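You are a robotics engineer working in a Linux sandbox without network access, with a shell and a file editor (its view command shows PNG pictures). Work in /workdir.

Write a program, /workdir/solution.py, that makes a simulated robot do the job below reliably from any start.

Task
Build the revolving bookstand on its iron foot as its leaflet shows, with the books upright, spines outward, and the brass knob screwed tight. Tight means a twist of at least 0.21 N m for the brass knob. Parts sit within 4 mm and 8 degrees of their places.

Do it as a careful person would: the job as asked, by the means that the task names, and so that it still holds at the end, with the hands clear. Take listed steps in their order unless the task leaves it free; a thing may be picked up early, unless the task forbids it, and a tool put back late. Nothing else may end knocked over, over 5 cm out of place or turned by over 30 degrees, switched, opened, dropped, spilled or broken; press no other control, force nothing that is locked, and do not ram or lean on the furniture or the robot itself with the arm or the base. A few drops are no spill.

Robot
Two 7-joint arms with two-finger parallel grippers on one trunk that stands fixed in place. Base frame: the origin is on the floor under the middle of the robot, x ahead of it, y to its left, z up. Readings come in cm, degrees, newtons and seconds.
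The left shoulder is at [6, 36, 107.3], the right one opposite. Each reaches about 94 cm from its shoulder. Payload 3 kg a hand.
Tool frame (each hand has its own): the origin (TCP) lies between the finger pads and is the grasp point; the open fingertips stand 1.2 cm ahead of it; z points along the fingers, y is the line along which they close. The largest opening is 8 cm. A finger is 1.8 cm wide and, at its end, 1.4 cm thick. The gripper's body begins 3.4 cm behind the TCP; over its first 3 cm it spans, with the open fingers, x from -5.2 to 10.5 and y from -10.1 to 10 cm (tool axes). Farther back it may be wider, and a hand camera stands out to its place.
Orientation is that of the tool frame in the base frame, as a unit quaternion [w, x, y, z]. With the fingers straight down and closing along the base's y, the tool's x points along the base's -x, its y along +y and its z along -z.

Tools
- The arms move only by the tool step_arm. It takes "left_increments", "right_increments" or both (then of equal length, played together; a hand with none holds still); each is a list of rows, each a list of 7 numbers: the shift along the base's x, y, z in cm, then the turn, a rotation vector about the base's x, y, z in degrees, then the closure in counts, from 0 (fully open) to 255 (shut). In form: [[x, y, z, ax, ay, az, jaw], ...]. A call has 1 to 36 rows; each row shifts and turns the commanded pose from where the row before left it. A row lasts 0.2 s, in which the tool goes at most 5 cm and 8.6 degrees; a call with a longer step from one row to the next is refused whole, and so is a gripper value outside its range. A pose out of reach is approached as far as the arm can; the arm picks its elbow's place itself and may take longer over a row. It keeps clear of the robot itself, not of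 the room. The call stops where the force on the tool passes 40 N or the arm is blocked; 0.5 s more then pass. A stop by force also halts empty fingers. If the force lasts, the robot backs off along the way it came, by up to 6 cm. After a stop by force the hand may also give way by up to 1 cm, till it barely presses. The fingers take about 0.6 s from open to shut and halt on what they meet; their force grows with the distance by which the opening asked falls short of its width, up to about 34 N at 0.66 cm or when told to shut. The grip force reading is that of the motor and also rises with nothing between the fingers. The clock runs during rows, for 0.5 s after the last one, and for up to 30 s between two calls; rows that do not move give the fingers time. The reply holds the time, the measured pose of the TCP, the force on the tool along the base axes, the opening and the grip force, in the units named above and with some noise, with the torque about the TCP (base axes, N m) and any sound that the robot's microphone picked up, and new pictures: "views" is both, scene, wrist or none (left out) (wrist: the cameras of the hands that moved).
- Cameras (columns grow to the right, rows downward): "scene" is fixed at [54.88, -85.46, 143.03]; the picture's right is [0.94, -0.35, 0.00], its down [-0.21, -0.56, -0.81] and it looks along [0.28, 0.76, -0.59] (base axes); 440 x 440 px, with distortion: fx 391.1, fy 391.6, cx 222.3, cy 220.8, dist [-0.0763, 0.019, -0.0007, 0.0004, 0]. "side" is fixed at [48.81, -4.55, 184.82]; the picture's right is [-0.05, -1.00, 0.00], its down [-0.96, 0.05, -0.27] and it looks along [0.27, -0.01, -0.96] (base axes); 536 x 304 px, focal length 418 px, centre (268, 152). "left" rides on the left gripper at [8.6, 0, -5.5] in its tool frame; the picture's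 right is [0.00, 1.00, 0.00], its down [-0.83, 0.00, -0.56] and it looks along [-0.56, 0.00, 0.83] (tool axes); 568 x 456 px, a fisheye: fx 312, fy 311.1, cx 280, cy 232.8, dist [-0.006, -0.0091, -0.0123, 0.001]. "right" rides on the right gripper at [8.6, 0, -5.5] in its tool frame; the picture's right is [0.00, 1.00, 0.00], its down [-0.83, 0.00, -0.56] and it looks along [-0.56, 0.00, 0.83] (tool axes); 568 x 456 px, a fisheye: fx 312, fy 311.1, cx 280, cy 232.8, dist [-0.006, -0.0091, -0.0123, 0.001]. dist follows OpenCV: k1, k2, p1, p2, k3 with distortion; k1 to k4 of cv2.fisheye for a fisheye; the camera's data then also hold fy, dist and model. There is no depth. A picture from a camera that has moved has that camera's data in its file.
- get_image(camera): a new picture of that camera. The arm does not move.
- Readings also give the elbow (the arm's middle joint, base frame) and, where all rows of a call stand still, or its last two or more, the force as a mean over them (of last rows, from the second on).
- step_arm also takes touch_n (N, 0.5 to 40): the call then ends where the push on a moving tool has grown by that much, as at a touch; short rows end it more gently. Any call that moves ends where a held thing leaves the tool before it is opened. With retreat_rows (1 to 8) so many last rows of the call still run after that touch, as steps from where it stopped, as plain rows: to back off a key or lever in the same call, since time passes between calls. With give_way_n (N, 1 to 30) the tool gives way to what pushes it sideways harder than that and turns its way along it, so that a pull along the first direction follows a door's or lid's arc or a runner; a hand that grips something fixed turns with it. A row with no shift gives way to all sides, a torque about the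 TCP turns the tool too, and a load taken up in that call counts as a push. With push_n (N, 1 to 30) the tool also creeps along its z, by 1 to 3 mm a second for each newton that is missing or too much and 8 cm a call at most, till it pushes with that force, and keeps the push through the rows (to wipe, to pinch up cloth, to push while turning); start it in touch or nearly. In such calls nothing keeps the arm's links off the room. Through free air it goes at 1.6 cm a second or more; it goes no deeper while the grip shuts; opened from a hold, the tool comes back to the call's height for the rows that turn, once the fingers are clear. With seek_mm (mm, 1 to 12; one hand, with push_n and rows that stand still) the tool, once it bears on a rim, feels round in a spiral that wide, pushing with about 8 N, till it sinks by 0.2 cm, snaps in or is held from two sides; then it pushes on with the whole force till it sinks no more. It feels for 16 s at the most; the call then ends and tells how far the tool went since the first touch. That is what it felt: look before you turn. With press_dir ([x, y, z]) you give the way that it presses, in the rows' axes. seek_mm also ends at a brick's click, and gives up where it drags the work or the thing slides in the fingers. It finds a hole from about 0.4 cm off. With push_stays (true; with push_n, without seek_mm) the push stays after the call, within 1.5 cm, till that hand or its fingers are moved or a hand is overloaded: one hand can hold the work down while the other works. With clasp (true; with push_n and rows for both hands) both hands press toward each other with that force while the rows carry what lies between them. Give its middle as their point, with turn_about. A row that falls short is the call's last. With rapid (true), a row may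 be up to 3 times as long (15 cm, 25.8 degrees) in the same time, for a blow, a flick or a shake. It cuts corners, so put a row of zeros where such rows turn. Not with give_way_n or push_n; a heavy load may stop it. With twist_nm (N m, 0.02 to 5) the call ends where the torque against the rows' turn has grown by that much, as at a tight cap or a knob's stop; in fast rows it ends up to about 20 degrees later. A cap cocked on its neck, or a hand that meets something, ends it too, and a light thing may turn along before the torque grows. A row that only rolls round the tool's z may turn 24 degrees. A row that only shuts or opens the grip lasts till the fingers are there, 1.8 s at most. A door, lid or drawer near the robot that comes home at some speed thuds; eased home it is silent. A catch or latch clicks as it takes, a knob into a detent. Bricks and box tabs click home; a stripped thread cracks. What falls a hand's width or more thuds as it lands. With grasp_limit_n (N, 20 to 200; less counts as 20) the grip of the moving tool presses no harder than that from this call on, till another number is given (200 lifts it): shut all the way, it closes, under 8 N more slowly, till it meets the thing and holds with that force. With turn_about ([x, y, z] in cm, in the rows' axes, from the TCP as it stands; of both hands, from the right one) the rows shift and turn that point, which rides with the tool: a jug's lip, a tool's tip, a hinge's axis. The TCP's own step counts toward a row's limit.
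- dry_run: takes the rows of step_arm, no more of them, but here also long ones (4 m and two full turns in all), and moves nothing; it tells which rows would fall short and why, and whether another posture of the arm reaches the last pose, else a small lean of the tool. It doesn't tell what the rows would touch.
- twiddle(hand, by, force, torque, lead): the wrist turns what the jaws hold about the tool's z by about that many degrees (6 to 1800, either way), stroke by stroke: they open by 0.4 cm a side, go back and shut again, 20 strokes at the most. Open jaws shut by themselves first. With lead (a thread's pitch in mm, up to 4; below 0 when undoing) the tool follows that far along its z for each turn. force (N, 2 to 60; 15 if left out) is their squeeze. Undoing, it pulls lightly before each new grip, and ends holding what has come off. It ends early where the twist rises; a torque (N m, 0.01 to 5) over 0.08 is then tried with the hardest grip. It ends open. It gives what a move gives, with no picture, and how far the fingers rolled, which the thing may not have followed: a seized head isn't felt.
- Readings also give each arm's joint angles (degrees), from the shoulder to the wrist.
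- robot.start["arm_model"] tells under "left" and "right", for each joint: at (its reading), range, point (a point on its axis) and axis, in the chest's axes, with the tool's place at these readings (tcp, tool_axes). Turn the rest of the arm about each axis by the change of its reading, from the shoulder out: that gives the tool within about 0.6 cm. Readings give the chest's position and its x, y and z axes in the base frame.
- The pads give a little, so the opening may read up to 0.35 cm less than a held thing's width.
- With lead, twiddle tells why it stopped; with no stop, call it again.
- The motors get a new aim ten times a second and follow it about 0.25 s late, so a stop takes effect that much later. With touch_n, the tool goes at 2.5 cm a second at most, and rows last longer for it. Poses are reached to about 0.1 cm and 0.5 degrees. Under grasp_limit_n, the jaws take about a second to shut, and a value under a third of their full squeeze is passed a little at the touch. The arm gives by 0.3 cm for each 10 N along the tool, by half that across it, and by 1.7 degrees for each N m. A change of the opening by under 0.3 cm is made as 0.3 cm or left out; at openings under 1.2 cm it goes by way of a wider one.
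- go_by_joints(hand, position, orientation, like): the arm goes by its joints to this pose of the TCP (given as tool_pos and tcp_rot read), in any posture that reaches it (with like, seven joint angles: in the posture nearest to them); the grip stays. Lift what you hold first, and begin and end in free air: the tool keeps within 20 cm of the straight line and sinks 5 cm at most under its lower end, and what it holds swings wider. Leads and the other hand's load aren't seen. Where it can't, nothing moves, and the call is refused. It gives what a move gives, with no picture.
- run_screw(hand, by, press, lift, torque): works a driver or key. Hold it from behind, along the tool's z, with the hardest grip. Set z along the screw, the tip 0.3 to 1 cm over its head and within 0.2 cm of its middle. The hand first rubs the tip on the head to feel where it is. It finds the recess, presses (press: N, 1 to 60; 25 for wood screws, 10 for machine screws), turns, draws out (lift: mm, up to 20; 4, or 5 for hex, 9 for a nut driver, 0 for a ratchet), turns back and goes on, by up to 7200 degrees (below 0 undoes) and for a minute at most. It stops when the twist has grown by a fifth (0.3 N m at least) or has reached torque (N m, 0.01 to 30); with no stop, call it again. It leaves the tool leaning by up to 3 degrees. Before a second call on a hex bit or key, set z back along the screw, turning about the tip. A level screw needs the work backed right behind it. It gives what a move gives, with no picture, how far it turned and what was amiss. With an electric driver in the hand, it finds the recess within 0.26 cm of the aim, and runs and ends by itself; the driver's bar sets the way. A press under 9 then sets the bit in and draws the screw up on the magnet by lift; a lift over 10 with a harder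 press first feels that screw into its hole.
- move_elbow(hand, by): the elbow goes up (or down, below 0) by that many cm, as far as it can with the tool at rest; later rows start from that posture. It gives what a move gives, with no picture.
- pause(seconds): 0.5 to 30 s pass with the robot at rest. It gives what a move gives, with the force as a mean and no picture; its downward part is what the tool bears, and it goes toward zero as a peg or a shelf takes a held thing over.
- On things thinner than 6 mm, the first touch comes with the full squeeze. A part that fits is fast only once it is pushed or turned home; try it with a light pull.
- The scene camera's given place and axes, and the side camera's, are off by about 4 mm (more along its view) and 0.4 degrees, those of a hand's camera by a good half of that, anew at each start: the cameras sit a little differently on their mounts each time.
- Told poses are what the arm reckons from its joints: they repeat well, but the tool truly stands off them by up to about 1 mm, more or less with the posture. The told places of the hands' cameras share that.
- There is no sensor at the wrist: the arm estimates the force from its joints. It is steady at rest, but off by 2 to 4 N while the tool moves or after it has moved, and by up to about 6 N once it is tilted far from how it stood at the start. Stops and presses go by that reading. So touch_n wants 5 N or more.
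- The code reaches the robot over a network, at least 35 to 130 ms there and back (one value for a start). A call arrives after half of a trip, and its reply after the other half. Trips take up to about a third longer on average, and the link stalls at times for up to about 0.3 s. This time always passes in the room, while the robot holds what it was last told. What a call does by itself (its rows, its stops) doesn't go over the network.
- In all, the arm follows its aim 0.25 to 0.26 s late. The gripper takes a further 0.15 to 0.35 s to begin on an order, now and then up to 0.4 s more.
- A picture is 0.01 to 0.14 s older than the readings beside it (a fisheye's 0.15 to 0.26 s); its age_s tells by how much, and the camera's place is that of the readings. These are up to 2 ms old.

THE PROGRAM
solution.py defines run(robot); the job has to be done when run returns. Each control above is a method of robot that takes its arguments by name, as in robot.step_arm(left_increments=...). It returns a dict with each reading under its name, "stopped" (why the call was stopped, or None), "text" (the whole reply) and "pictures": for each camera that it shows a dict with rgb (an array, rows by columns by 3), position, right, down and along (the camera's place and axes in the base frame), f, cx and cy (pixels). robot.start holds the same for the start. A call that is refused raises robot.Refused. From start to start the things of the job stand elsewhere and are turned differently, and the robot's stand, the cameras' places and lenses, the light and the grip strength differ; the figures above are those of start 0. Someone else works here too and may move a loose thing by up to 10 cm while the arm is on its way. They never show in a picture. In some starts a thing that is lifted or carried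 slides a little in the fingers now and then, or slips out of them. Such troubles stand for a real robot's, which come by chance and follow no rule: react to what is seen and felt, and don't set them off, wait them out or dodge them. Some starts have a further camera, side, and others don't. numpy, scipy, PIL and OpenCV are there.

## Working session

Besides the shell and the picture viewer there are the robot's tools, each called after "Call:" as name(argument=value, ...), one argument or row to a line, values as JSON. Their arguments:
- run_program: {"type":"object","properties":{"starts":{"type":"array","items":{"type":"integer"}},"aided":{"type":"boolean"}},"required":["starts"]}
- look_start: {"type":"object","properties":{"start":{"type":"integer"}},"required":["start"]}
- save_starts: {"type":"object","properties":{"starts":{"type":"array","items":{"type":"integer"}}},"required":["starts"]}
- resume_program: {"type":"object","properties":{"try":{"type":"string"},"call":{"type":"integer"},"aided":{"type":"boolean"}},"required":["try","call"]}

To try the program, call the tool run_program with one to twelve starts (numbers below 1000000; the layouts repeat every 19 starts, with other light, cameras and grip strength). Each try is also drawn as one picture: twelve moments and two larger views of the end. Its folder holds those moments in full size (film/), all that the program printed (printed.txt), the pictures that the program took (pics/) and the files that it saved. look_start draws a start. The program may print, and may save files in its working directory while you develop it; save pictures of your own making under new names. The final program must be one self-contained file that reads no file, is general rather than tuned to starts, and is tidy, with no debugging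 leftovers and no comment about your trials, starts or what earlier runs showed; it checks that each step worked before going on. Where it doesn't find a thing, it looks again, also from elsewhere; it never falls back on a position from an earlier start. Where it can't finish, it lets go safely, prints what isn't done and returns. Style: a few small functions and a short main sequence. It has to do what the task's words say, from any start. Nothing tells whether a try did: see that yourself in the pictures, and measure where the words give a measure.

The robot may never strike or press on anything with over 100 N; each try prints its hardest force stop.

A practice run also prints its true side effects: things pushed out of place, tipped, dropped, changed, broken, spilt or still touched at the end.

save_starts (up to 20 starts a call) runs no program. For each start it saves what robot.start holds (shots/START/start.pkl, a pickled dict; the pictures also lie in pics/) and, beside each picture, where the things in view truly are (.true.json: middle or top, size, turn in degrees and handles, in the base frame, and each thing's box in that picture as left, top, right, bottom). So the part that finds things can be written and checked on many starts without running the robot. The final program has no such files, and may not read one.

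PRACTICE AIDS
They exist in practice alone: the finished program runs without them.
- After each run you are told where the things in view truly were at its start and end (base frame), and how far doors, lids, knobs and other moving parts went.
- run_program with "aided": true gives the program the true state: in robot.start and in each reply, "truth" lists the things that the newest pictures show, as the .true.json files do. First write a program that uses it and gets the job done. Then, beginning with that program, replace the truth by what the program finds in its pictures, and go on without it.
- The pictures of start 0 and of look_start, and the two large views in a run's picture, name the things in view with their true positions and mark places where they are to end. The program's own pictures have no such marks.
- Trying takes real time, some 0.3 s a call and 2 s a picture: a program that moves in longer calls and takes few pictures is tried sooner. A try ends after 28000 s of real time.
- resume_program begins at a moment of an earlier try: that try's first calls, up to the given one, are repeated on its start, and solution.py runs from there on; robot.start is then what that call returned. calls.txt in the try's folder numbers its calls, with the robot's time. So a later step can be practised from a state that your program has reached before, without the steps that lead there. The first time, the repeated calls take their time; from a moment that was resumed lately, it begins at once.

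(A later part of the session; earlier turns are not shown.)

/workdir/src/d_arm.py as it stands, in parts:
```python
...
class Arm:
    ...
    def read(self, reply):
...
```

```bash
cd /workdir; ls; cat dev/kin.py | head -80; cat dev/kl.sh; cat dev/build.sh
```

```text
dev
keep
log.txt
pics
runs
shots
solution.py
src
start0
v
"""kinematic harness: python3 dev/kin.py [-v] starts..."""
import sys,traceback
from off import *
import off
G=off.__dict__
VERB='-v' in sys.argv
class Refused(Exception): pass
class KinRobot:
    Refused=Refused
    def __init__(s,n):
        s.start=pickle.load(open(f'/workdir/shots/{n%19 if not os.path.exists(f"/workdir/shots/{n}") else n}/start.pkl','rb'))
        s.pose={}; s.open={'left':8.,'right':8.}; s.t=0; s.calls=0; s.pics=0; s.hits={}; s.carried=0
        for side in('left','right'): s.pose[side]=Arm(s,side).pose
    def reply(s,stopped=None):
        r={'stopped':stopped,'time':s.t,'text':''}
        for side,p in s.pose.items():
            x,y,z,w=Rotation.from_matrix(p[:3,:3]).as_quat()
            r.update({side+'_tcp_rot':[w,x,y,z],side+'_tool_pos':list(p[:3,3]),side+'_opening':s.open[side],side+'_ft_force':[0,0,0],side+'_ft_torque':[0,0,0],side+'_joint angles':[0]*7,side+'_gripper_force':0})
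        return r
    def note(s,key):
        key=(s.doing,)+key; s.hits[key]=s.hits.get(key,0)+1
    def check(s,side):
        arm=next(a for a in s.bench.arms if a.side==side); p=s.pose[side]
        if not arm.reaches(p,0.1) and '-r' in sys.argv and (len(LOG),s.doing)!=getattr(s,'lastr',0): s.lastr=len(LOG),s.doing; print('   ',LOG[-1:],s.doing,side,p[:3,3],'yaw %.0f lean %.0f'%(arm.coordinates(p)[5],180-tilt_of(p)),np.round(arm.posture(p),1))
        sp,bd,rl=arm.posture(p); bad=[w for w,b in zip(('span','bend','roll'),(sp>71.9,False,bd>14 and not arm.roll_range[0]+4<rl<arm.roll_range[1]-4)) if b]
        if bad: s.note((side,'unreachable',*bad))
        boxes=hand_boxes(s.open[side])
        for q in s.bench.parts:
            if q is arm.load or q is getattr(s,'dragging',0): continue
            if length(q.middle()-p[:3,3])<q.shape.radius+22:
                pts=carry_points(inverse(p)@q.pose,q.shape.sparse)
                if inside(pts,boxes,-0.12 if s.jaw<255 else -0.2).any() and not('push_home' in s.doing and q.kind=='book') and not(s.doing=='pick' and s.jaw==255): s.note((side,'hand',q.kind))
                if arm.load and length(q.middle()-p[:3,3])<q.shape.radius+14 and 'insert' not in s.doing and 'screw' not in s.doing and 'turn_stand' not in s.doing:
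                    pts=carry_points(inverse(q.pose)@p@arm.hold,arm.load.shape.sparse)
                    if inside(pts,q.shape.cores,-0.15).any() and 'rack' not in q.kind and q.kind!='mat': s.note((side,'load',arm.load.kind,q.kind))
        o='left' if side=='right' else 'right'
        if length(s.pose[o][:3,3]-p[:3,3])<35 and inside(carry_points(inverse(s.pose[o])@p,hand_cloud(8.)),hand_boxes(s.open[o]),.6).any(): s.note((side,'other hand'))
    def step_arm(s,left_increments=None,right_increments=None,**o):
        side,rows=('left',left_increments) if left_increments else ('right',right_increments)
        s.calls+=1; s.t+=.6; assert 1<=len(rows)<=36
        s.doing='>'.join(f.name for f in traceback.extract_stack() if f.name in('pick','carry','insert','screw_on','turn_stand','push_home','slide_in','release','set_down','park','tour','steady_stand','travel','drag'))
        arm=next(a for a in s.bench.arms if a.side==side)
        for r in rows:
            r=np.array(r); roll=abs(r[3:6]@s.pose[side][:3,2])>length(r[3:6])*.9999
            assert length(r[:3])<=5 and length(r[3:6])<=(24 if roll else 8.6),(r,s.doing)
            s.t+=max(.2,length(r[:3])/2.5) if 'touch_n' in o else .2
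            if arm.load: s.carried+=max(.2,length(r[:3])/2.5) if 'touch_n' in o else .2
            s.jaw=r[6]; want=8*(1-r[6]/255)
            if r[6]==255 and s.open[side]>want:
                fr=sys._getframe()
                while fr and 'plan' not in fr.f_locals: fr=fr.f_back
                if not arm.load and fr: s.open[side]=float(fr.f_locals['plan'].width)
            else: s.open[side]=want
            s.pose[side]=nudged(s.pose[side],r[:6]); s.check(side)
        return s.reply()
    def go_by_joints(s,hand,position,orientation,like): s.pose[hand]=hand_pose(*position); return s.reply()
    def get_image(s,camera): s.pics+=1; s.t+=.1; return {'pictures':{camera:None}}
    def twiddle(s,**k): s.t+=20; s.open[k['hand']]=3.8; return s.reply('the twist at the wrist rose to the torque asked for')
class DView:
    def __init__(s,*a): pass
    def explain(s,*a): pass
def dfit(parts,*a,**k):
    for p in parts: p.support,p.seen=.7,30
def install(n,edit=None):
    def recognise(self,views):
        if not self.parts:
            for kind,pose,colour,mis in pickle.load(open(f'/workdir/dev/lay/{n}.pkl','rb')):
                p=Part(kind,pose); p.colour,p.misfits,p.support=colour,mis,.7; self.parts.append(p)
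            if edit: edit(self)
        self.name_bays(); return True
    Bench.recognise=recognise
G.update(Sweep=lambda *a:1,View=DView,fit=dfit,read_book=lambda *a:None)
LOG=[]
_follow=G['follow']; _init=Bench.__init__; _push=G['push_home']
def init(self,robot): _init(self,robot); robot.bench=self
Bench.__init__=init
def follow(bench,plan):
    h=plan.pose@plan.grasp
    if not plan.goal.place: MOVES.append((plan.part.pose[:3,3],plan.pose[:3,3]))
    LOG.append('%s%s:%s%s'%(plan.arm.side[0].upper(),plan.part.kind[:3],'ok' if plan.goal.place else 'aside','(%d)'%round(180-tilt_of(h)) if tilt_of(h)<178 else ''))
cd /workdir/dev; export OMP_NUM_THREADS=1; (python3 kin.py -l 38 39 40 41 42 43 44 45 46 > /tmp/k0.txt 2>&1 & python3 kin.py -l 47 48 49 50 51 52 53 54 55 56 > /tmp/k1.txt 2>&1; wait); cat /tmp/k0.txt /tmp/k1.txt | grep -v Done | sed 's/:ok//g; s/:aside/~/g; s/Ldiv Ldiv Ldiv Ldiv/DD/; s/boo/b/g; s/pos/p/g; s/ calls [0-9]* pics [0-9]*//; s/ sim [0-9]*//' | cut -c1-220
#!/bin/sh
# usage: dev/build.sh out [extra files]
out=$1; shift; cd /workdir; cat src/[a-z]_*.py "$@" > $out
```

```bash
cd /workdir
python3 - <<'E'
p='/workdir/dev/kin.py'
s=open(p).read()
if 'Bench.glance_round' not in s:
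    s=s.replace("LOG=[]\n","Bench.glance_round=lambda s,v:None\nLOG=[]\n",1)
    open(p,'w').write(s)
E
grep -n glance_round dev/kin.py src/*.py; cat dev/off.py | head -20; nohup sh dev/kl.sh > /tmp/kl.out 2>&1 &
```

```text
dev/kin.py:73:Bench.glance_round=lambda s,v:None
src/h_bench.py:244:    def glance_round(self, view):
src/h_bench.py:261:        self.glance_round(view)
src/h_bench.py:274:        self.glance_round(view)
"""offline helpers"""
import sys,os,glob,json,pickle,subprocess,time
sys.path.insert(0,'/workdir/dev')
subprocess.run(['/workdir/dev/build.sh','/tmp/lib_%d.py'%os.getpid()]); exec(compile(open('/tmp/lib_%d.py'%os.getpid()).read(),'/tmp/lib_%d.py'%os.getpid(),'exec'))
from cam import loadpic
from mont import mont
np.set_printoptions(precision=2,suppress=True,linewidth=160)
class FakeRobot:
    start=pickle.load(open('/workdir/shots/0/start.pkl','rb'))
def _camtool():
    p=FakeRobot.start['pictures']['left']; a=Arm(FakeRobot,'left'); return inverse(a.pose)@View(p,a).told
CAMTOOL=_camtool()
def loadviews(files,opening=8,arms=None):
    arms=arms or {s:Arm(FakeRobot,s) for s in('left','right')}; V=[]
    for f in files:
        a=arms['left' if 'left' in os.path.basename(f) else 'right']; p=loadpic(f); a.opening=opening
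        v=View(p,a); v.hand=v.told@inverse(CAMTOOL); v.file=f; V.append(v)
    return V,arms
def survey_files(n): return [f for f in sorted(glob.glob(f'/workdir/runs/0[12][90]_start{38+n%19}/pics/*.png')) if '/000_' not in f]
def truth(n):
```

```bash
cd /workdir; cat src/h_bench.py src/j_job.py
```

```text
# ---------------------------------------------------------------- the leaflet

# A part's place on the shelf (the shelf's own: on the foot), where it comes in from, and how deep it sinks.
Place = collections.namedtuple("Place", "kind colour pose entry depth")
STEPS = [[Place("shelf", None, shift(z=2), (0, 0, 3.9), 3.1)],
         [Place("divider", None, bay @ shift(4.475, 1.095, 0.4), (1.2, 0, 1.8), 1.0) for bay in QUARTERS],
         [Place("post", None, bay @ shift(6.6, -6.6, 0.5), (0.9, -0.9, 1.7), 0.9) for bay in QUARTERS],
         *[[Place("book", colour, QUARTERS[COLOURS.index(colour)] @ shift(4.45, side, 1.4), (5, 0, 0.7), 0)]
           for colour in ("blue", "red", "green", "yellow") for side in (-1.03, -4.24)],
         [Place("top", None, shift(z=10), (0, 0, 4.2), 2.0)],
         [Place("knob", None, shift(z=12.17), (0, 0, 2.2), 1.25)]]
PLACES = [place for step in STEPS for place in step]
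BOOK_PLACES = [place for place in PLACES if place.kind == "book"]
STICKING_OUT = shift(x=2)

VIEWPOINTS = {"left": [(62, 24, 0), (67, 6, 0), (73, 8, -90), (77, -3, -180), (80, 20, -180), (71, 26, -100)],
              "right": [(64, -37, 0), (69, -19, 0), (75, -17, 90), (75, -15, 180), (82, -33, 180), (69, -39, 100)]}


# ---------------------------------------------------------------- the bench

class Bench:
    """What the robot knows of the parts, and how it learns more."""

    def __init__(self, robot):
        self.robot, self.arms = robot, [Arm(robot, side) for side in ("left", "right")]
        self.parts, self.ghosts, self.missed = [], [], []
        self.room, self.surveyed, self.tight = None, False, False
        self.setbacks, self.random = 0, np.random.default_rng(1)

    def all(self, *kinds):
        return [part for part in self.parts if part.kind in kinds]

    def one(self, kind):
        if not self.all(kind):
            raise Trouble(f"can't find the {kind}")
        return self.all(kind)[0]

    def luck(self, size):
        """Noise for the planner, so that it doesn't repeat what has just failed."""
        return self.random.uniform(0, np.clip(1.5 * (self.setbacks - 0.7), 0, 12), size)

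    # ------------------------------------------------------------ the stand

    def base(self, place):
        return self.one("foot" if place.kind == "shelf" else "shelf")

    def occupant(self, place):
        if not self.all("foot" if place.kind == "shelf" else "shelf"):
            return None
        pose, parts = self.base(place).pose @ place.pose, self.all(place.kind)
        if place.kind == "shelf":
            return next((part for part in parts if (np.abs(part.pose - pose)[:3, 3] < (2, 2, 0.5)).all()), None)
        if place.kind == "knob" and not self.tight:
            return None
        leeway = BOOK_LEEWAY if place.kind == "book" else (0.38, 7)
        return next((part for part in parts if part.colour == place.colour and part.is_at(pose, *leeway)), None)

    def in_bay(self, place):
        """The book that stands in this place, even if askew or only part way."""
        pose = self.one("shelf").pose @ place.pose
        return next((book for book in self.all("book") for out in np.arange(0, 3, 0.4)
                     if book.colour == place.colour and book.is_at(pose @ shift(out), 1, 22)), None)

    def placed(self):
        return [part for part in map(self.occupant, PLACES) if part]

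    def riders(self):
        """The parts that rest on the shelf, and the foot under it."""
        if not self.occupant(PLACES[0]):
            return []
        back = inverse(self.one("shelf").pose)
        stand = np.array([[(0, 0, 9), (8, 8, 7.5)], [(0, 0, 0.5), (2, 2, 1)]])
        held = [arm.load for arm in self.arms]
        return [part for part in self.parts if part.kind != "shelf" and part not in held
                and inside(carry_points(back, part.middle()[None]), stand)]

    @contextlib.contextmanager
    def moving_shelf(self):
        """What rests on the shelf goes along with what is done to its pose meanwhile."""
        shelf, riders = self.one("shelf"), self.riders()
        before = shelf.pose
        try:
            yield shelf
        finally:
            for part in riders:
                part.pose = shelf.pose @ inverse(before) @ part.pose

    def landmark(self):
        """What shows best of the stand."""
        return self.occupant(PLACES[-2]) or self.one("shelf")

    def follow_stand(self, views, guesses=()):
        """Fit the stand anew, also from these guesses of its landmark's pose, and tell how well the views
        bear it out. Where they show little of it, it is taken to be where it was."""
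        landmark = self.landmark()
        found, others = landmark.twin(), [part for part in self.parts if part is not landmark]
        fit([found], views, others)
        if found.seen < 25:
            return SURE
        if found.support < 0.55:
            guesses = [*guesses, *(shift(*0.25 * offset) @ landmark.pose for offset in SPIRAL[1:8])]
        refit(found, [found.pose, *guesses], views, others, bias=0.06)
        with self.moving_shelf() as shelf:
            moved = nudged(landmark.pose, step_between(landmark.pose, found.pose) * (1, 1, 0, 0, 0, 1))
            shelf.pose = moved @ inverse(landmark.pose) @ shelf.pose
        return found.support

    def find_stand(self, views):
        """Tells whether the stand is to be seen, however it has been turned or moved."""
        landmark = self.landmark()
        turned = landmark.pose @ turn(z=-45) @ spins(3, 90)
        if self.follow_stand(views, turned[::2]) < SURE:
            centred = shift(*-turned[0, :2, 3]) @ turned
            self.follow_stand(views, Sweep(views, []).proposals([Part(landmark.kind, np.eye(4))], centred, 6))
        return self.follow_stand(views) > LIKELY

    def name_bays(self):
        """Of the shelf's four like poses, take the one that has the most books in their bays, or the easiest."""
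        shelf = self.one("shelf")
        poses = shelf.pose @ QUARTERS
        worth = -0.1 * detours(self, poses)
        for index, shelf.pose in enumerate(poses):
            worth[index] += sum(bool(self.in_bay(place)) for place in BOOK_PLACES)
        shelf.pose = poses[worth.argmax()]

    # ------------------------------------------------------------ moving about

    def relief(self, without=(), margin=0.25, reserved=()):
        return Relief([part for part in [*self.parts, *reserved] if part not in without], margin)

    def park(self, arm):
        home = hand_pose(48, 48 * arm.sign, 105)
        if length(arm.aim[:3, 3] - home[:3, 3]) > 2:
            arm.go(*plan_route(arm, hand_pose(62, 42 * arm.sign, 102, 0, -15), self.relief(margin=1)))
            arm.fold(home)

    def travel(self, arm, end, alone=True):
        """Bring the hand to end, gently where it comes down among the parts."""
        for other in self.arms:
            if (arm.wound_up and not arm.load) if other is arm else alone:
                self.park(other)
        rise, across = plan_route(arm, end, self.relief([arm.load], 0.75))
        near = shift(z=min(across[-1, 2, 3] - end[2, 3], 3)) @ end
        arm.go(rise, across, near, stride=2.6 if arm.load else 3.8)
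        if near[2, 3] > end[2, 3] + 0.05:
            arm.go(end, touch_n=10)

    # ------------------------------------------------------------ looking

    def tour(self, scatter):
        """Pictures of the whole bench, from viewpoints that are scattered by so much."""
        views = []
        for arm in self.arms:
            self.park(arm)
        for arm in self.arms:
            arm.jaw = 0
            for viewpoint in VIEWPOINTS[arm.side]:
                x, y, yaw = viewpoint + scatter * self.random.uniform((-6, -7, -20), (1, 7, 20))
                pose = hand_pose(x, y, 100, yaw, -15)
                if arm.reaches(pose):
                    arm.go(pose)
                    views.append(arm.view())
            self.park(arm)
        return views

    def close_ups(self, part):
        """Pictures of a part from several sides, by the arm that is best placed for them."""
        hands = np.array([hand_pose(*part.middle() + 9 * UP, yaw, lean)
                          for lean in (0, 20) for yaw in range(-180, 180, 30)])
        hands[:, 2, 3] += 1.5 + lifts(hands, 8, self.relief(margin=1.5))
        arm = max(self.arms, key=lambda arm: arm.reaches(hands, 2).sum() + arm.sign * hands[0, 1, 3] / 100)
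        within = arm.reaches(hands, 2)
        within[12:] &= within[:12].sum() < 3
        hands, views = sorted(hands[within], key=lambda hand: arm.coordinates(hand)[5]), []
        for hand in hands[::len(hands) // 3 or 1]:
            self.travel(arm, hand)
            views.append(arm.view())
        return views

    def in_doubt(self, part):
        """Whether a loose part is poorly seen, tilts, or lies on the stand."""
        if part.kind in FIXTURES:
            return False
        faint = part.support < (LIKELY if part.kind == "post" else SURE)
        return faint or tilt_of(part.pose) > 6 or (part in self.riders() and part.kind != "foot")

    def survey(self):
        """Look over the bench till all the parts are found, and closely at those that are in doubt."""
        views, examined = self.tour(0), []
        for rounds_left in range(4, -1, -1):
            complete, placed = self.recognise(views), self.placed()
            doubtful = [part for part in self.parts if part not in placed and self.in_doubt(part)
                        and all(length(part.middle() - spot) > 3 for spot in examined)][:2]
            if not rounds_left or len(views) > 36 or (complete and not doubtful):
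                break
            examined += [part.middle() for part in doubtful]
            views += [view for part in doubtful for view in self.close_ups(part)] or self.tour(1)
        if not self.room and len(self.parts) == sum(COUNTS.values()):
            self.room = Sweep(views, self.parts)
            for view in views:
                view.explain(self.parts, 7)
        self.surveyed = True
        for arm in self.arms:
            arm.heard = False

    def recognise(self, views):
        for view in views:
            view.explain([])
        if not self.all("shelf"):
            self.parts += [part for part in calibrate(views) if not any(map(part.overlaps, self.parts))]
        search = Search(views, self.ghosts, self.room)
        if self.occupant(PLACES[0]) and self.find_stand(views):
            hidden_by_top = bool(self.occupant(PLACES[-2]))
            search.found = [self.one("foot")] + [part for part in self.placed() if part.kind != "knob" and (
                hidden_by_top or part.kind == "shelf" or still_seated(part, views, self.parts))]
        search.consider([part for part in self.parts if part not in search.found], self.parts, LIKELY)
        self.parts = search.found
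        for kind in filter(search.missing, ("divider rack", "post rack")):
            search.seek_rack(kind)
        search.seek(standing, ("shelf", "top", "foot", "mat", "table"), LIKELY)
        for parts, least in zip(self.expected(), (LIKELY, SURE)):
            parts = [part for part in parts if search.missing(part.kind) and not any(map(part.overlaps, self.parts))]
            search.consider(parts, self.parts, least)
        for stances in (standing, lying, leaning):
            search.seek(stances, COUNTS)
        search.make_do()
        for book in self.all("book"):
            read_book(book, views, self.parts)
        if self.all("book") and self.all("shelf"):
            name_colours(self.all("book"))
            self.name_bays()
        return not any(map(search.missing, COUNTS))

    def expected(self):
        """Parts as they would stand in the racks, and as they would stand on the stand."""
        racked = [part for rack in self.all("divider rack", "post rack") for part in rack_parts(rack)]
        places = PLACES if self.all("foot") and self.all("shelf") else []
        return racked, [Part(place.kind, self.base(place).pose @ place.pose @ shift(z=lift))
                        for place in places for lift in sorted({0, place.depth})]

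    def glance_round(self, view):
        """Call for a new survey if a loose part in plain view has left its spot."""
        skipped = self.all(*FIXTURES) + self.riders() + self.missed
        for part in self.parts:
            if part not in skipped and length(part.middle() - view.eye) < 35:
                found = part.twin()
                fit([found], [view], [other for other in self.parts if other is not part])
                if found.support < 0.2 and found.seen > 0.5 * part.shape.outline(part.pose, view.eye)[2].sum():
                    self.missed.append(part)
                    self.surveyed = False

    def check(self, arm, part, place):
        """Look whether a part that was just put in its place sits there."""
        view, part.pose = arm.view(), self.base(place).pose @ place.pose
        self.follow_stand([view])
        if not still_seated(part, [view], self.parts):
            raise Trouble(f"the {part} doesn't seem to sit in its place")
        self.glance_round(view)

    def confirm(self, arm, part):
        """Look at a part from where the hand is, and correct its pose."""
        view = arm.view()
        if part in self.riders():
            self.follow_stand([view])
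        before = part.pose
        with self.moving_shelf() if part.kind == "shelf" else contextlib.nullcontext():
            refit(part, [shift(*0.17 * offset) @ before for offset in SPIRAL], [view], self.parts)
        if part.support < POSSIBLE and part.seen > 6:
            self.ghosts.append(Part(part.kind, before))
            raise Trouble(f"the {part} isn't where it was expected")
        self.glance_round(view)
        return view


# ---------------------------------------------------------------- the job

def room_for(site, places=()):
    """Stand-ins for the finished stand, its shelf at the site, and for the way into these books' places."""
    return [Part("stand", site), *(Part("mouth", site @ place.pose @ shift(6.9, 0.2)) for place in places)]


def in_the_way(part, sites, places=()):
    """At which sites the part would be in the way of the stand, or of the books that go to these places."""
    points = carry_points(inverse(sites) @ part.pose, part.shape.sparse)
    if part.kind == "shelf":
        return (length(points[..., :2]) < 6.7).any(-1)
    blocks = (np.abs(points[..., :2]) < 8.4).all(-1)
    for mouth in room_for(np.eye(4), places)[1:]:
        blocks |= inside(carry_points(inverse(mouth.pose), points), mouth.shape.cores)
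    return blocks.any(-1)


def serves(arm, sites, place, reserve=0.7):
    """At which sites the arm can slide a book into this place and push it home."""
    hands = np.array([hand_pose(9.6, 0.7, 7.3, 193), hand_pose(9.6, 0, 11, 180), hand_pose(6.8, 0, 5.5, 180, 5)])
    return arm.reaches(sites[:, None] @ place.pose @ hands, reserve).all(1)


def places_up_to(colour):
    return BOOK_PLACES[:[place.colour for place in BOOK_PLACES].index(colour) + 2]
< truncated lines 304-312 >
... books would have to be put down on their way to the stand."""
    count = np.zeros(len(sites))
    for book in bench.all("book"):
        earlier = places_up_to(book.colour)[:-2]
        count += np.maximum(1.5 * ~on_its_side(book.colour, book.pose, sites), 0.7 * in_the_way(book, sites, earlier))
    return count


def choose_site(bench):
    """Where the shelf is to be: with every bay in reach of the arm on its side, every slot in reach of
    the arm next to the dividers, and the least to be moved for it."""
    foot, mat = bench.one("foot"), bench.one("mat")
    spots = [foot.pose[:2, 3], *itertools.product(np.arange(66, 70, 0.5), range(-4, 5))]
    sites = np.vstack([shift(*spot, MAT + 2) @ spins(1.5) for spot in spots])
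    for place in BOOK_PLACES:
        reserves = 0.9 + 0.5 * (sites[:, :2, 3] != spots[0]).any(1, keepdims=True)
        on_the_left = (sites @ place.pose)[:, 1, 0] > 0
        sites = sites[np.where(on_the_left, *(serves(arm, sites, place, reserves) for arm in bench.arms))]
    moved, fitter = length(sites[:, :2, 3] - spots[0]), bench.arms[int(bench.one("divider").pose[1, 3] < 0)]
    costs = 12 * (moved > 0) + 0.2 * moved + 5 * np.maximum(68.5 - sites[:, 0, 3], 0) + 6 * detours(bench, sites)
    costs += 100 * ((np.abs(sites[:, 1, 3]) > 5) | (sites[:, 0, 3] < mat.pose[0, 3] - 10))
    costs += sum(20 * ~fitter.reaches(sites @ place.pose @ hand_pose(1.2, 0, 11, 180), 1.2) for place in STEPS[1])
    for part in bench.all("knob", "top", "shelf", "divider rack", "post rack"):
        costs += {"knob": 5, "top": 15, "shelf": 30}.get(part.kind, 100) * in_the_way(part, sites, BOOK_PLACES)
    return sites[costs.argmin()]


def free_spots(bench, part, reserved, foci):
    """Places on the mat with room round them, in easy reach and away from the table's edge: a few near each focus."""
    others = bench.relief([part], 0.25, reserved).heights
    free = (np.abs(others - MAT) < 0.2) & (GRID[..., 0] > 57.5)
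    room, spots = np.minimum(CELL * ndimage.distance_transform_edt(free), 6), []
    stretch = np.maximum(np.min([length(GRID - arm.shoulder[:2]) for arm in bench.arms], 0), 74)
    for focus in foci * (5 if bench.setbacks < 1.4 else 10):
        if room.max() > 3:
            worth = np.where(room > 3, room - 0.2 * length(GRID - focus) - 0.7 * stretch, -np.inf)
            spots.append(GRID[np.unravel_index(worth.argmax(), CELLS)])
            room[length(GRID - spots[-1]) < 4] = 0
    return spots


def stations(bench, part, site, places=(), kept_free=(), upright_only=False):
    """A goal of free spots on the mat, clear of the way to these places, with each way the part can rest there."""
    shape, relief, roomy = part.shape, bench.relief([part], 0.75), bench.relief([part], 1)
    sides = [] if part.kind == "post" else [np.eye(4)]
    if part.kind == "post" or (not upright_only and tilt_of(part.pose) > 20):
        sides += {"book": [turn(x=90), turn(x=-90), turn(y=90), turn(y=-90)], "divider": [turn(x=90)],
                  "post": [turn(x=90)], "knob": [turn(x=90)]}.get(part.kind, [])
    bound_for = site @ QUARTERS[COLOURS.index(part.colour)] @ shift(14) if part.colour else part.pose
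    foci = [bound_for[:2, 3], (60, 0), *([part.pose[:2, 3]] if tilt_of(part.pose) < 20 else [(72, 28), (72, -32)])]
    stances = np.array([shape.resting(yaw @ side @ shift(z=-shape.height / 2)) for side in sides for yaw in spins(30)])
    spots = free_spots(bench, part, [*room_for(site, places), *kept_free], foci)
    poses = np.vstack([stances[:0]] + [shift(*spot) @ stances for spot in spots])
    poses = poses[roomy.clearance(poses, shape.sparse) > -0.15]
    poses = poses[[not in_the_way(Part(part.kind, pose), site, places) for pose in poses]]
    crowded = bench.relief([part], 2.75).clearance(poses, shape.sparse) < -3
    costs = 0.15 * length(poses[:, :2, 3] - foci[0]) + 4 * crowded
    return Goal(poses, LIFT * UP, relief, costs)


def waiting_places(bench, site, kept_free, sided, part):
    """Goals out of the way of the work, where the finished stand won't keep the hands from the part.
    A book is to be able to go from there straight to its bay."""
    places = places_up_to(part.colour) if part.colour else BOOK_PLACES
    goal = stations(bench, part, site, [place for place in places if not bench.occupant(place)], kept_free, True)
    taking = ways_to_take(bench.arms, part.kind, goal.poses, bench.relief([part], 0.75, room_for(site)))[0]
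    taking += 9 * ~grasps_of(part.kind).final
    if part.colour:
        taking += 9 * ~np.array([serves(arm, site[None], places[-1], 0.4) for arm in bench.arms])[:, None]
        taking += np.where(on_its_side(part.colour, goal.poses, site), 0, np.inf if sided else 9)[:, None]
    return [goal._replace(costs=goal.costs + taking.min((0, 2)))]


def seats(bench, places, part):
    """Goals for bringing the part to one of the places, the farthest first."""
    base, relief, goals = bench.base(places[0]), bench.relief([part]), []
    for place in places:
        pose, barred = base.pose @ place.pose, []
        if place.kind == "book":
            pose = pose @ STICKING_OUT
            barred = [arm for arm in bench.arms if not serves(arm, base.pose[None], place, 0.4)]
        goals.append(Goal(pose[None], np.round(pose[:3, :3] @ place.entry, 1), relief,
                          -0.4 * length((pose - part.pose)[:2, 3]), place, barred))
    return goals


def covered(bench, part):
    """Whether the shelf hangs over some of the part."""
    if part.kind == "shelf" or not bench.occupant(PLACES[0]):
        return False
    points = carry_points(inverse(bench.one("shelf").pose) @ part.pose, part.shape.sparse)
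    return inside(points, np.array([[(0, 0, -2.2), (7.4, 7.4, 2)]])).any()


def best_plan(bench, parts, find_goals, site=None):
    """The best plan for any of the parts. With the stand's site given, it goes by way of stations if it must."""
    for indirect in (False, True)[:1 + (site is not None)]:
        plans = [plan_move(bench.arms, part, bench.relief([part]), find_goals(part),
                           [stations(bench, part, site)] if indirect else [], bench.luck)
                 for part in parts if not covered(bench, part)]
        if any(plans):
            return min(filter(None, plans), key=lambda plan: plan.cost)
    return None


def follow(bench, plan):
    """Take the part to a station or to its place."""
    arm, goal, place = plan.arm, plan.goal, plan.goal.place
    if not place:
        if pick(bench, plan):
            carry(bench, arm, shift(*goal.entry) @ plan.pose)
            set_down(bench, arm, plan.pose)
        return
    base = bench.base(place)
    seat = inverse(base.pose) @ plan.pose
    if place.kind in ("shelf", "top"):
        bench.travel(arm, shift(z=6) @ plan.pose @ plan.grasp)
        bench.confirm(arm, base)
    if not pick(bench, plan):
        return
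    if place.kind == "knob":
        return screw_on(bench, arm, place)
    carry(bench, arm, shift(*goal.entry) @ base.pose @ seat)
    (slide_in if place.kind == "book" else insert)(bench, arm, place, seat)
    release(arm, GAP / 2 if place.kind == "book" else GAP)
    if place.kind in ("divider", "post"):
        return bench.check(arm, plan.part, place)
    plan.part.pose = base.pose @ seat
    bench.confirm(arm, plan.part)


def put_aside(bench, parts, site, kept_free=(), sided=False):
    """Move one of the parts to a free spot, if sided on the side of its bay. Tells whether that could be done."""
    plan = best_plan(bench, parts, functools.partial(waiting_places, bench, site, kept_free, sided), site)
    if plan:
        follow(bench, plan)
    return bool(plan)


def set_free(bench, part, loose, site):
    """Drag a fallen part that can't be taken into the open, or else take a book away from it.
    Tells whether either could be done."""
    overhead = [other for other in bench.parts if other.cloud()[:, 2].min() > part.cloud()[:, 2].max()]
    relief, plan = bench.relief([part]), None
    if part.kind not in ("divider", "post") or tilt_of(part.pose) > 20:
        paths = ways_out(bench.arms, part, relief, bench.relief([part, *overhead], 0), bench.luck)
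        plan = plan_drag(bench.arms, part, relief, paths, bench.luck)
    gaps = {book: length(book.middle() - part.middle()) for book in loose if book.kind == "book" and book is not part}
    near = sorted((book for book in gaps if gaps[book] < 14), key=gaps.get)
    clearing = [Part("clearing", shift(*part.middle()))]
    if (not plan or tilt_of(part.pose) < 6) and any(put_aside(bench, [book], site, clearing) for book in near):
        return True
    if plan:
        drag(bench, plan)
    return bool(plan)


def true_up(bench, place):
    """Push a book that sticks out of this place home, or turn it straight under the fingertips.
    Tells whether either was done."""
    book, seat = bench.in_bay(place), bench.one("shelf").pose @ place.pose
    out = (inverse(seat) @ book.pose)[0, 3] if book else np.inf
    if 0.2 < out < 3.3 and book.is_at(seat @ shift(out), 0.45, 6 + 2 * out):
        push_home(bench, book, place)
        return True
    if out < 1.5 and tilt_of(book.pose) < 5:
        path = np.array([nudged(book.pose, share * step_between(book.pose, seat)) for share in np.linspace(0, 1.2, 5)])
        plan = plan_drag(bench.arms, book, bench.relief([book]), [path], bench.luck)
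        if plan:
            bench.setbacks += 0.5
            drag(bench, plan)
            return True
    return False


def shut_in(bench, parts, site):
    """Those of the parts that the finished stand would keep the hands from."""
    relief = bench.relief([part for part in bench.parts if part.kind not in FIXTURES], 0.25, room_for(site))
    return [part for part in parts if part.kind != "shelf" and length(part.middle() - site[:3, 3]) < 24
            and np.isinf(ways_to_take(bench.arms, part.kind, part.pose[None], relief)[0]).all()]


def advance(bench, places):
    """Do the next thing that brings a part to one of these places."""
    kind, colour, foot = places[0].kind, places[0].colour, bench.one("foot")
    if kind == "book" and true_up(bench, places[0]):
        return
    site = choose_site(bench) if kind == "shelf" else bench.one("shelf").pose
    placed = bench.placed()
    for place in filter(bench.occupant, PLACES[1:-2]):
        bench.occupant(place).pose = bench.base(place).pose @ place.pose
    loose = [part for part in bench.parts if part.kind not in (*FIXTURES, "foot") and part not in placed]
    for part in loose:
        if not part.shape.period and tilt_of(part.pose) > 6:
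            part.pose = levelled(part.pose)
    parts = [part for part in loose if (part.kind, part.colour) == (kind, colour)]
    if not parts:
        raise Trouble(f"can't find a {colour or 'loose'} {kind}")
    strays = [part for part in loose if in_the_way(part, site, places * (kind == "book"))] + shut_in(bench, loose, site)
    if put_aside(bench, [part for part in loose if part in strays and part not in parts], site):
        return
    across = [book for book in bench.all("book") if not on_its_side(book.colour, book.pose, site)]
    if len(placed) == 1 and put_aside(bench, across, site, sided=True):
        return
    urgent, find_seats = [part for part in parts if part in strays] or parts, functools.partial(seats, bench, places)
    if kind == "shelf" and length((site - foot.pose)[:2, 3]) > 0:
        plan = best_plan(bench, [foot], lambda _: [Goal(shift(z=-2) @ site[None], LIFT * UP, bench.relief([foot]))])
    else:
        foot.pose = shift(z=-2) @ site
        plan = best_plan(bench, urgent, find_seats, site)
    if not plan:
        bench.setbacks += 0.5
        if any(set_free(bench, part, loose, site) for part in dict.fromkeys(strays + urgent)):
            return
        plan = best_plan(bench, [part for part in parts if part not in urgent], find_seats, site)
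    if not plan:
        raise Trouble(f"no way to take the {parts[0]} to its place")
    follow(bench, plan)


def put_down(bench, arm):
    """Put the load down on the nearest free spot that suits the grip, or else back where it came from."""
    part = arm.load
    arm.move(shift(z=0.5) @ arm.aim, stride=EASY)
    goal = stations(bench, part, shift(z=2) @ bench.one("foot").pose)
    hands = (goal.poses[:, None] @ symmetries(part.kind)).reshape(-1, 4, 4) @ inverse(arm.hold)
    hands = hands[(tilt_of(hands) > 130) & arm.reaches(hands) & (goal.relief.under_wrist(arm, hands) > 0)]
    hands = hands[lifts(hands, round(arm.opening, 1), goal.relief) < 0.3]
    nearest = min(hands @ arm.hold, default=arm.source,
                  key=lambda pose: length(step_between(part.pose, pose) / (1, 1, 1, 9, 9, 9)))
    carry(bench, arm, shift(z=LIFT) @ nearest)
    set_down(bench, arm, nearest)


def let_go(bench):
    """Put down what a hand still holds, and draw both hands clear."""
    for arm in bench.arms:
        try:
            if arm.load:
                put_down(bench, arm)
        except Trouble:
            if arm.load:
                arm.move(shift(z=MAT - arm.load.cloud()[:, 2].min()) @ arm.aim, touch_n=7)
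        arm.load = None
        if arm.jaw == 255 and arm.opening > 0.3:
            arm.grip(arm.opening + GAP)
        if arm.aim[2, 3] < 98:
            arm.move(arm.aim @ shift(z=-0.6), stride=EASY)
            arm.move(arm.aim @ BACKED, stride=1.5)
            arm.move(shift(z=100 - arm.aim[2, 3]) @ arm.aim)


def open_places(bench):
    """The empty places of the first step that isn't done."""
    for step in STEPS:
        places = [place for place in step if not bench.occupant(place)]
        if places:
            return places
    return []


def work(bench):
    """Do the next thing. Everything is looked over after a fall, and before the top plate hides it."""
    if not bench.surveyed or any(arm.heard for arm in bench.arms):
        return bench.survey()
    count, bench.setbacks = len(bench.placed()), bench.setbacks + 0.1
    if count:
        bench.name_bays()
    advance(bench, open_places(bench))
    if len(bench.placed()) > count and bench.surveyed:
        bench.setbacks, bench.ghosts = 0, []
        bench.surveyed = len(bench.placed()) != len(PLACES) - 2


def run(robot):
    bench = Bench(robot)
    for _ in range(300):
        if (bench.tight and bench.surveyed) or bench.setbacks > 12:
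            break
        try:
            work(bench)
        except (Trouble, robot.Refused) as trouble:
            print(trouble)
            if isinstance(trouble, Slip):
                bench.parts.remove(trouble.part)
            let_go(bench)
            bench.surveyed, bench.setbacks = False, bench.setbacks + 1
    for arm in bench.arms:
        with contextlib.suppress(Trouble):
            bench.park(arm)
    undone = [f"{place.colour or ''} {place.kind}".strip() for place in PLACES if not bench.occupant(place)]
    print("Not in place: " + ", ".join(undone) if undone else "Done.")
```

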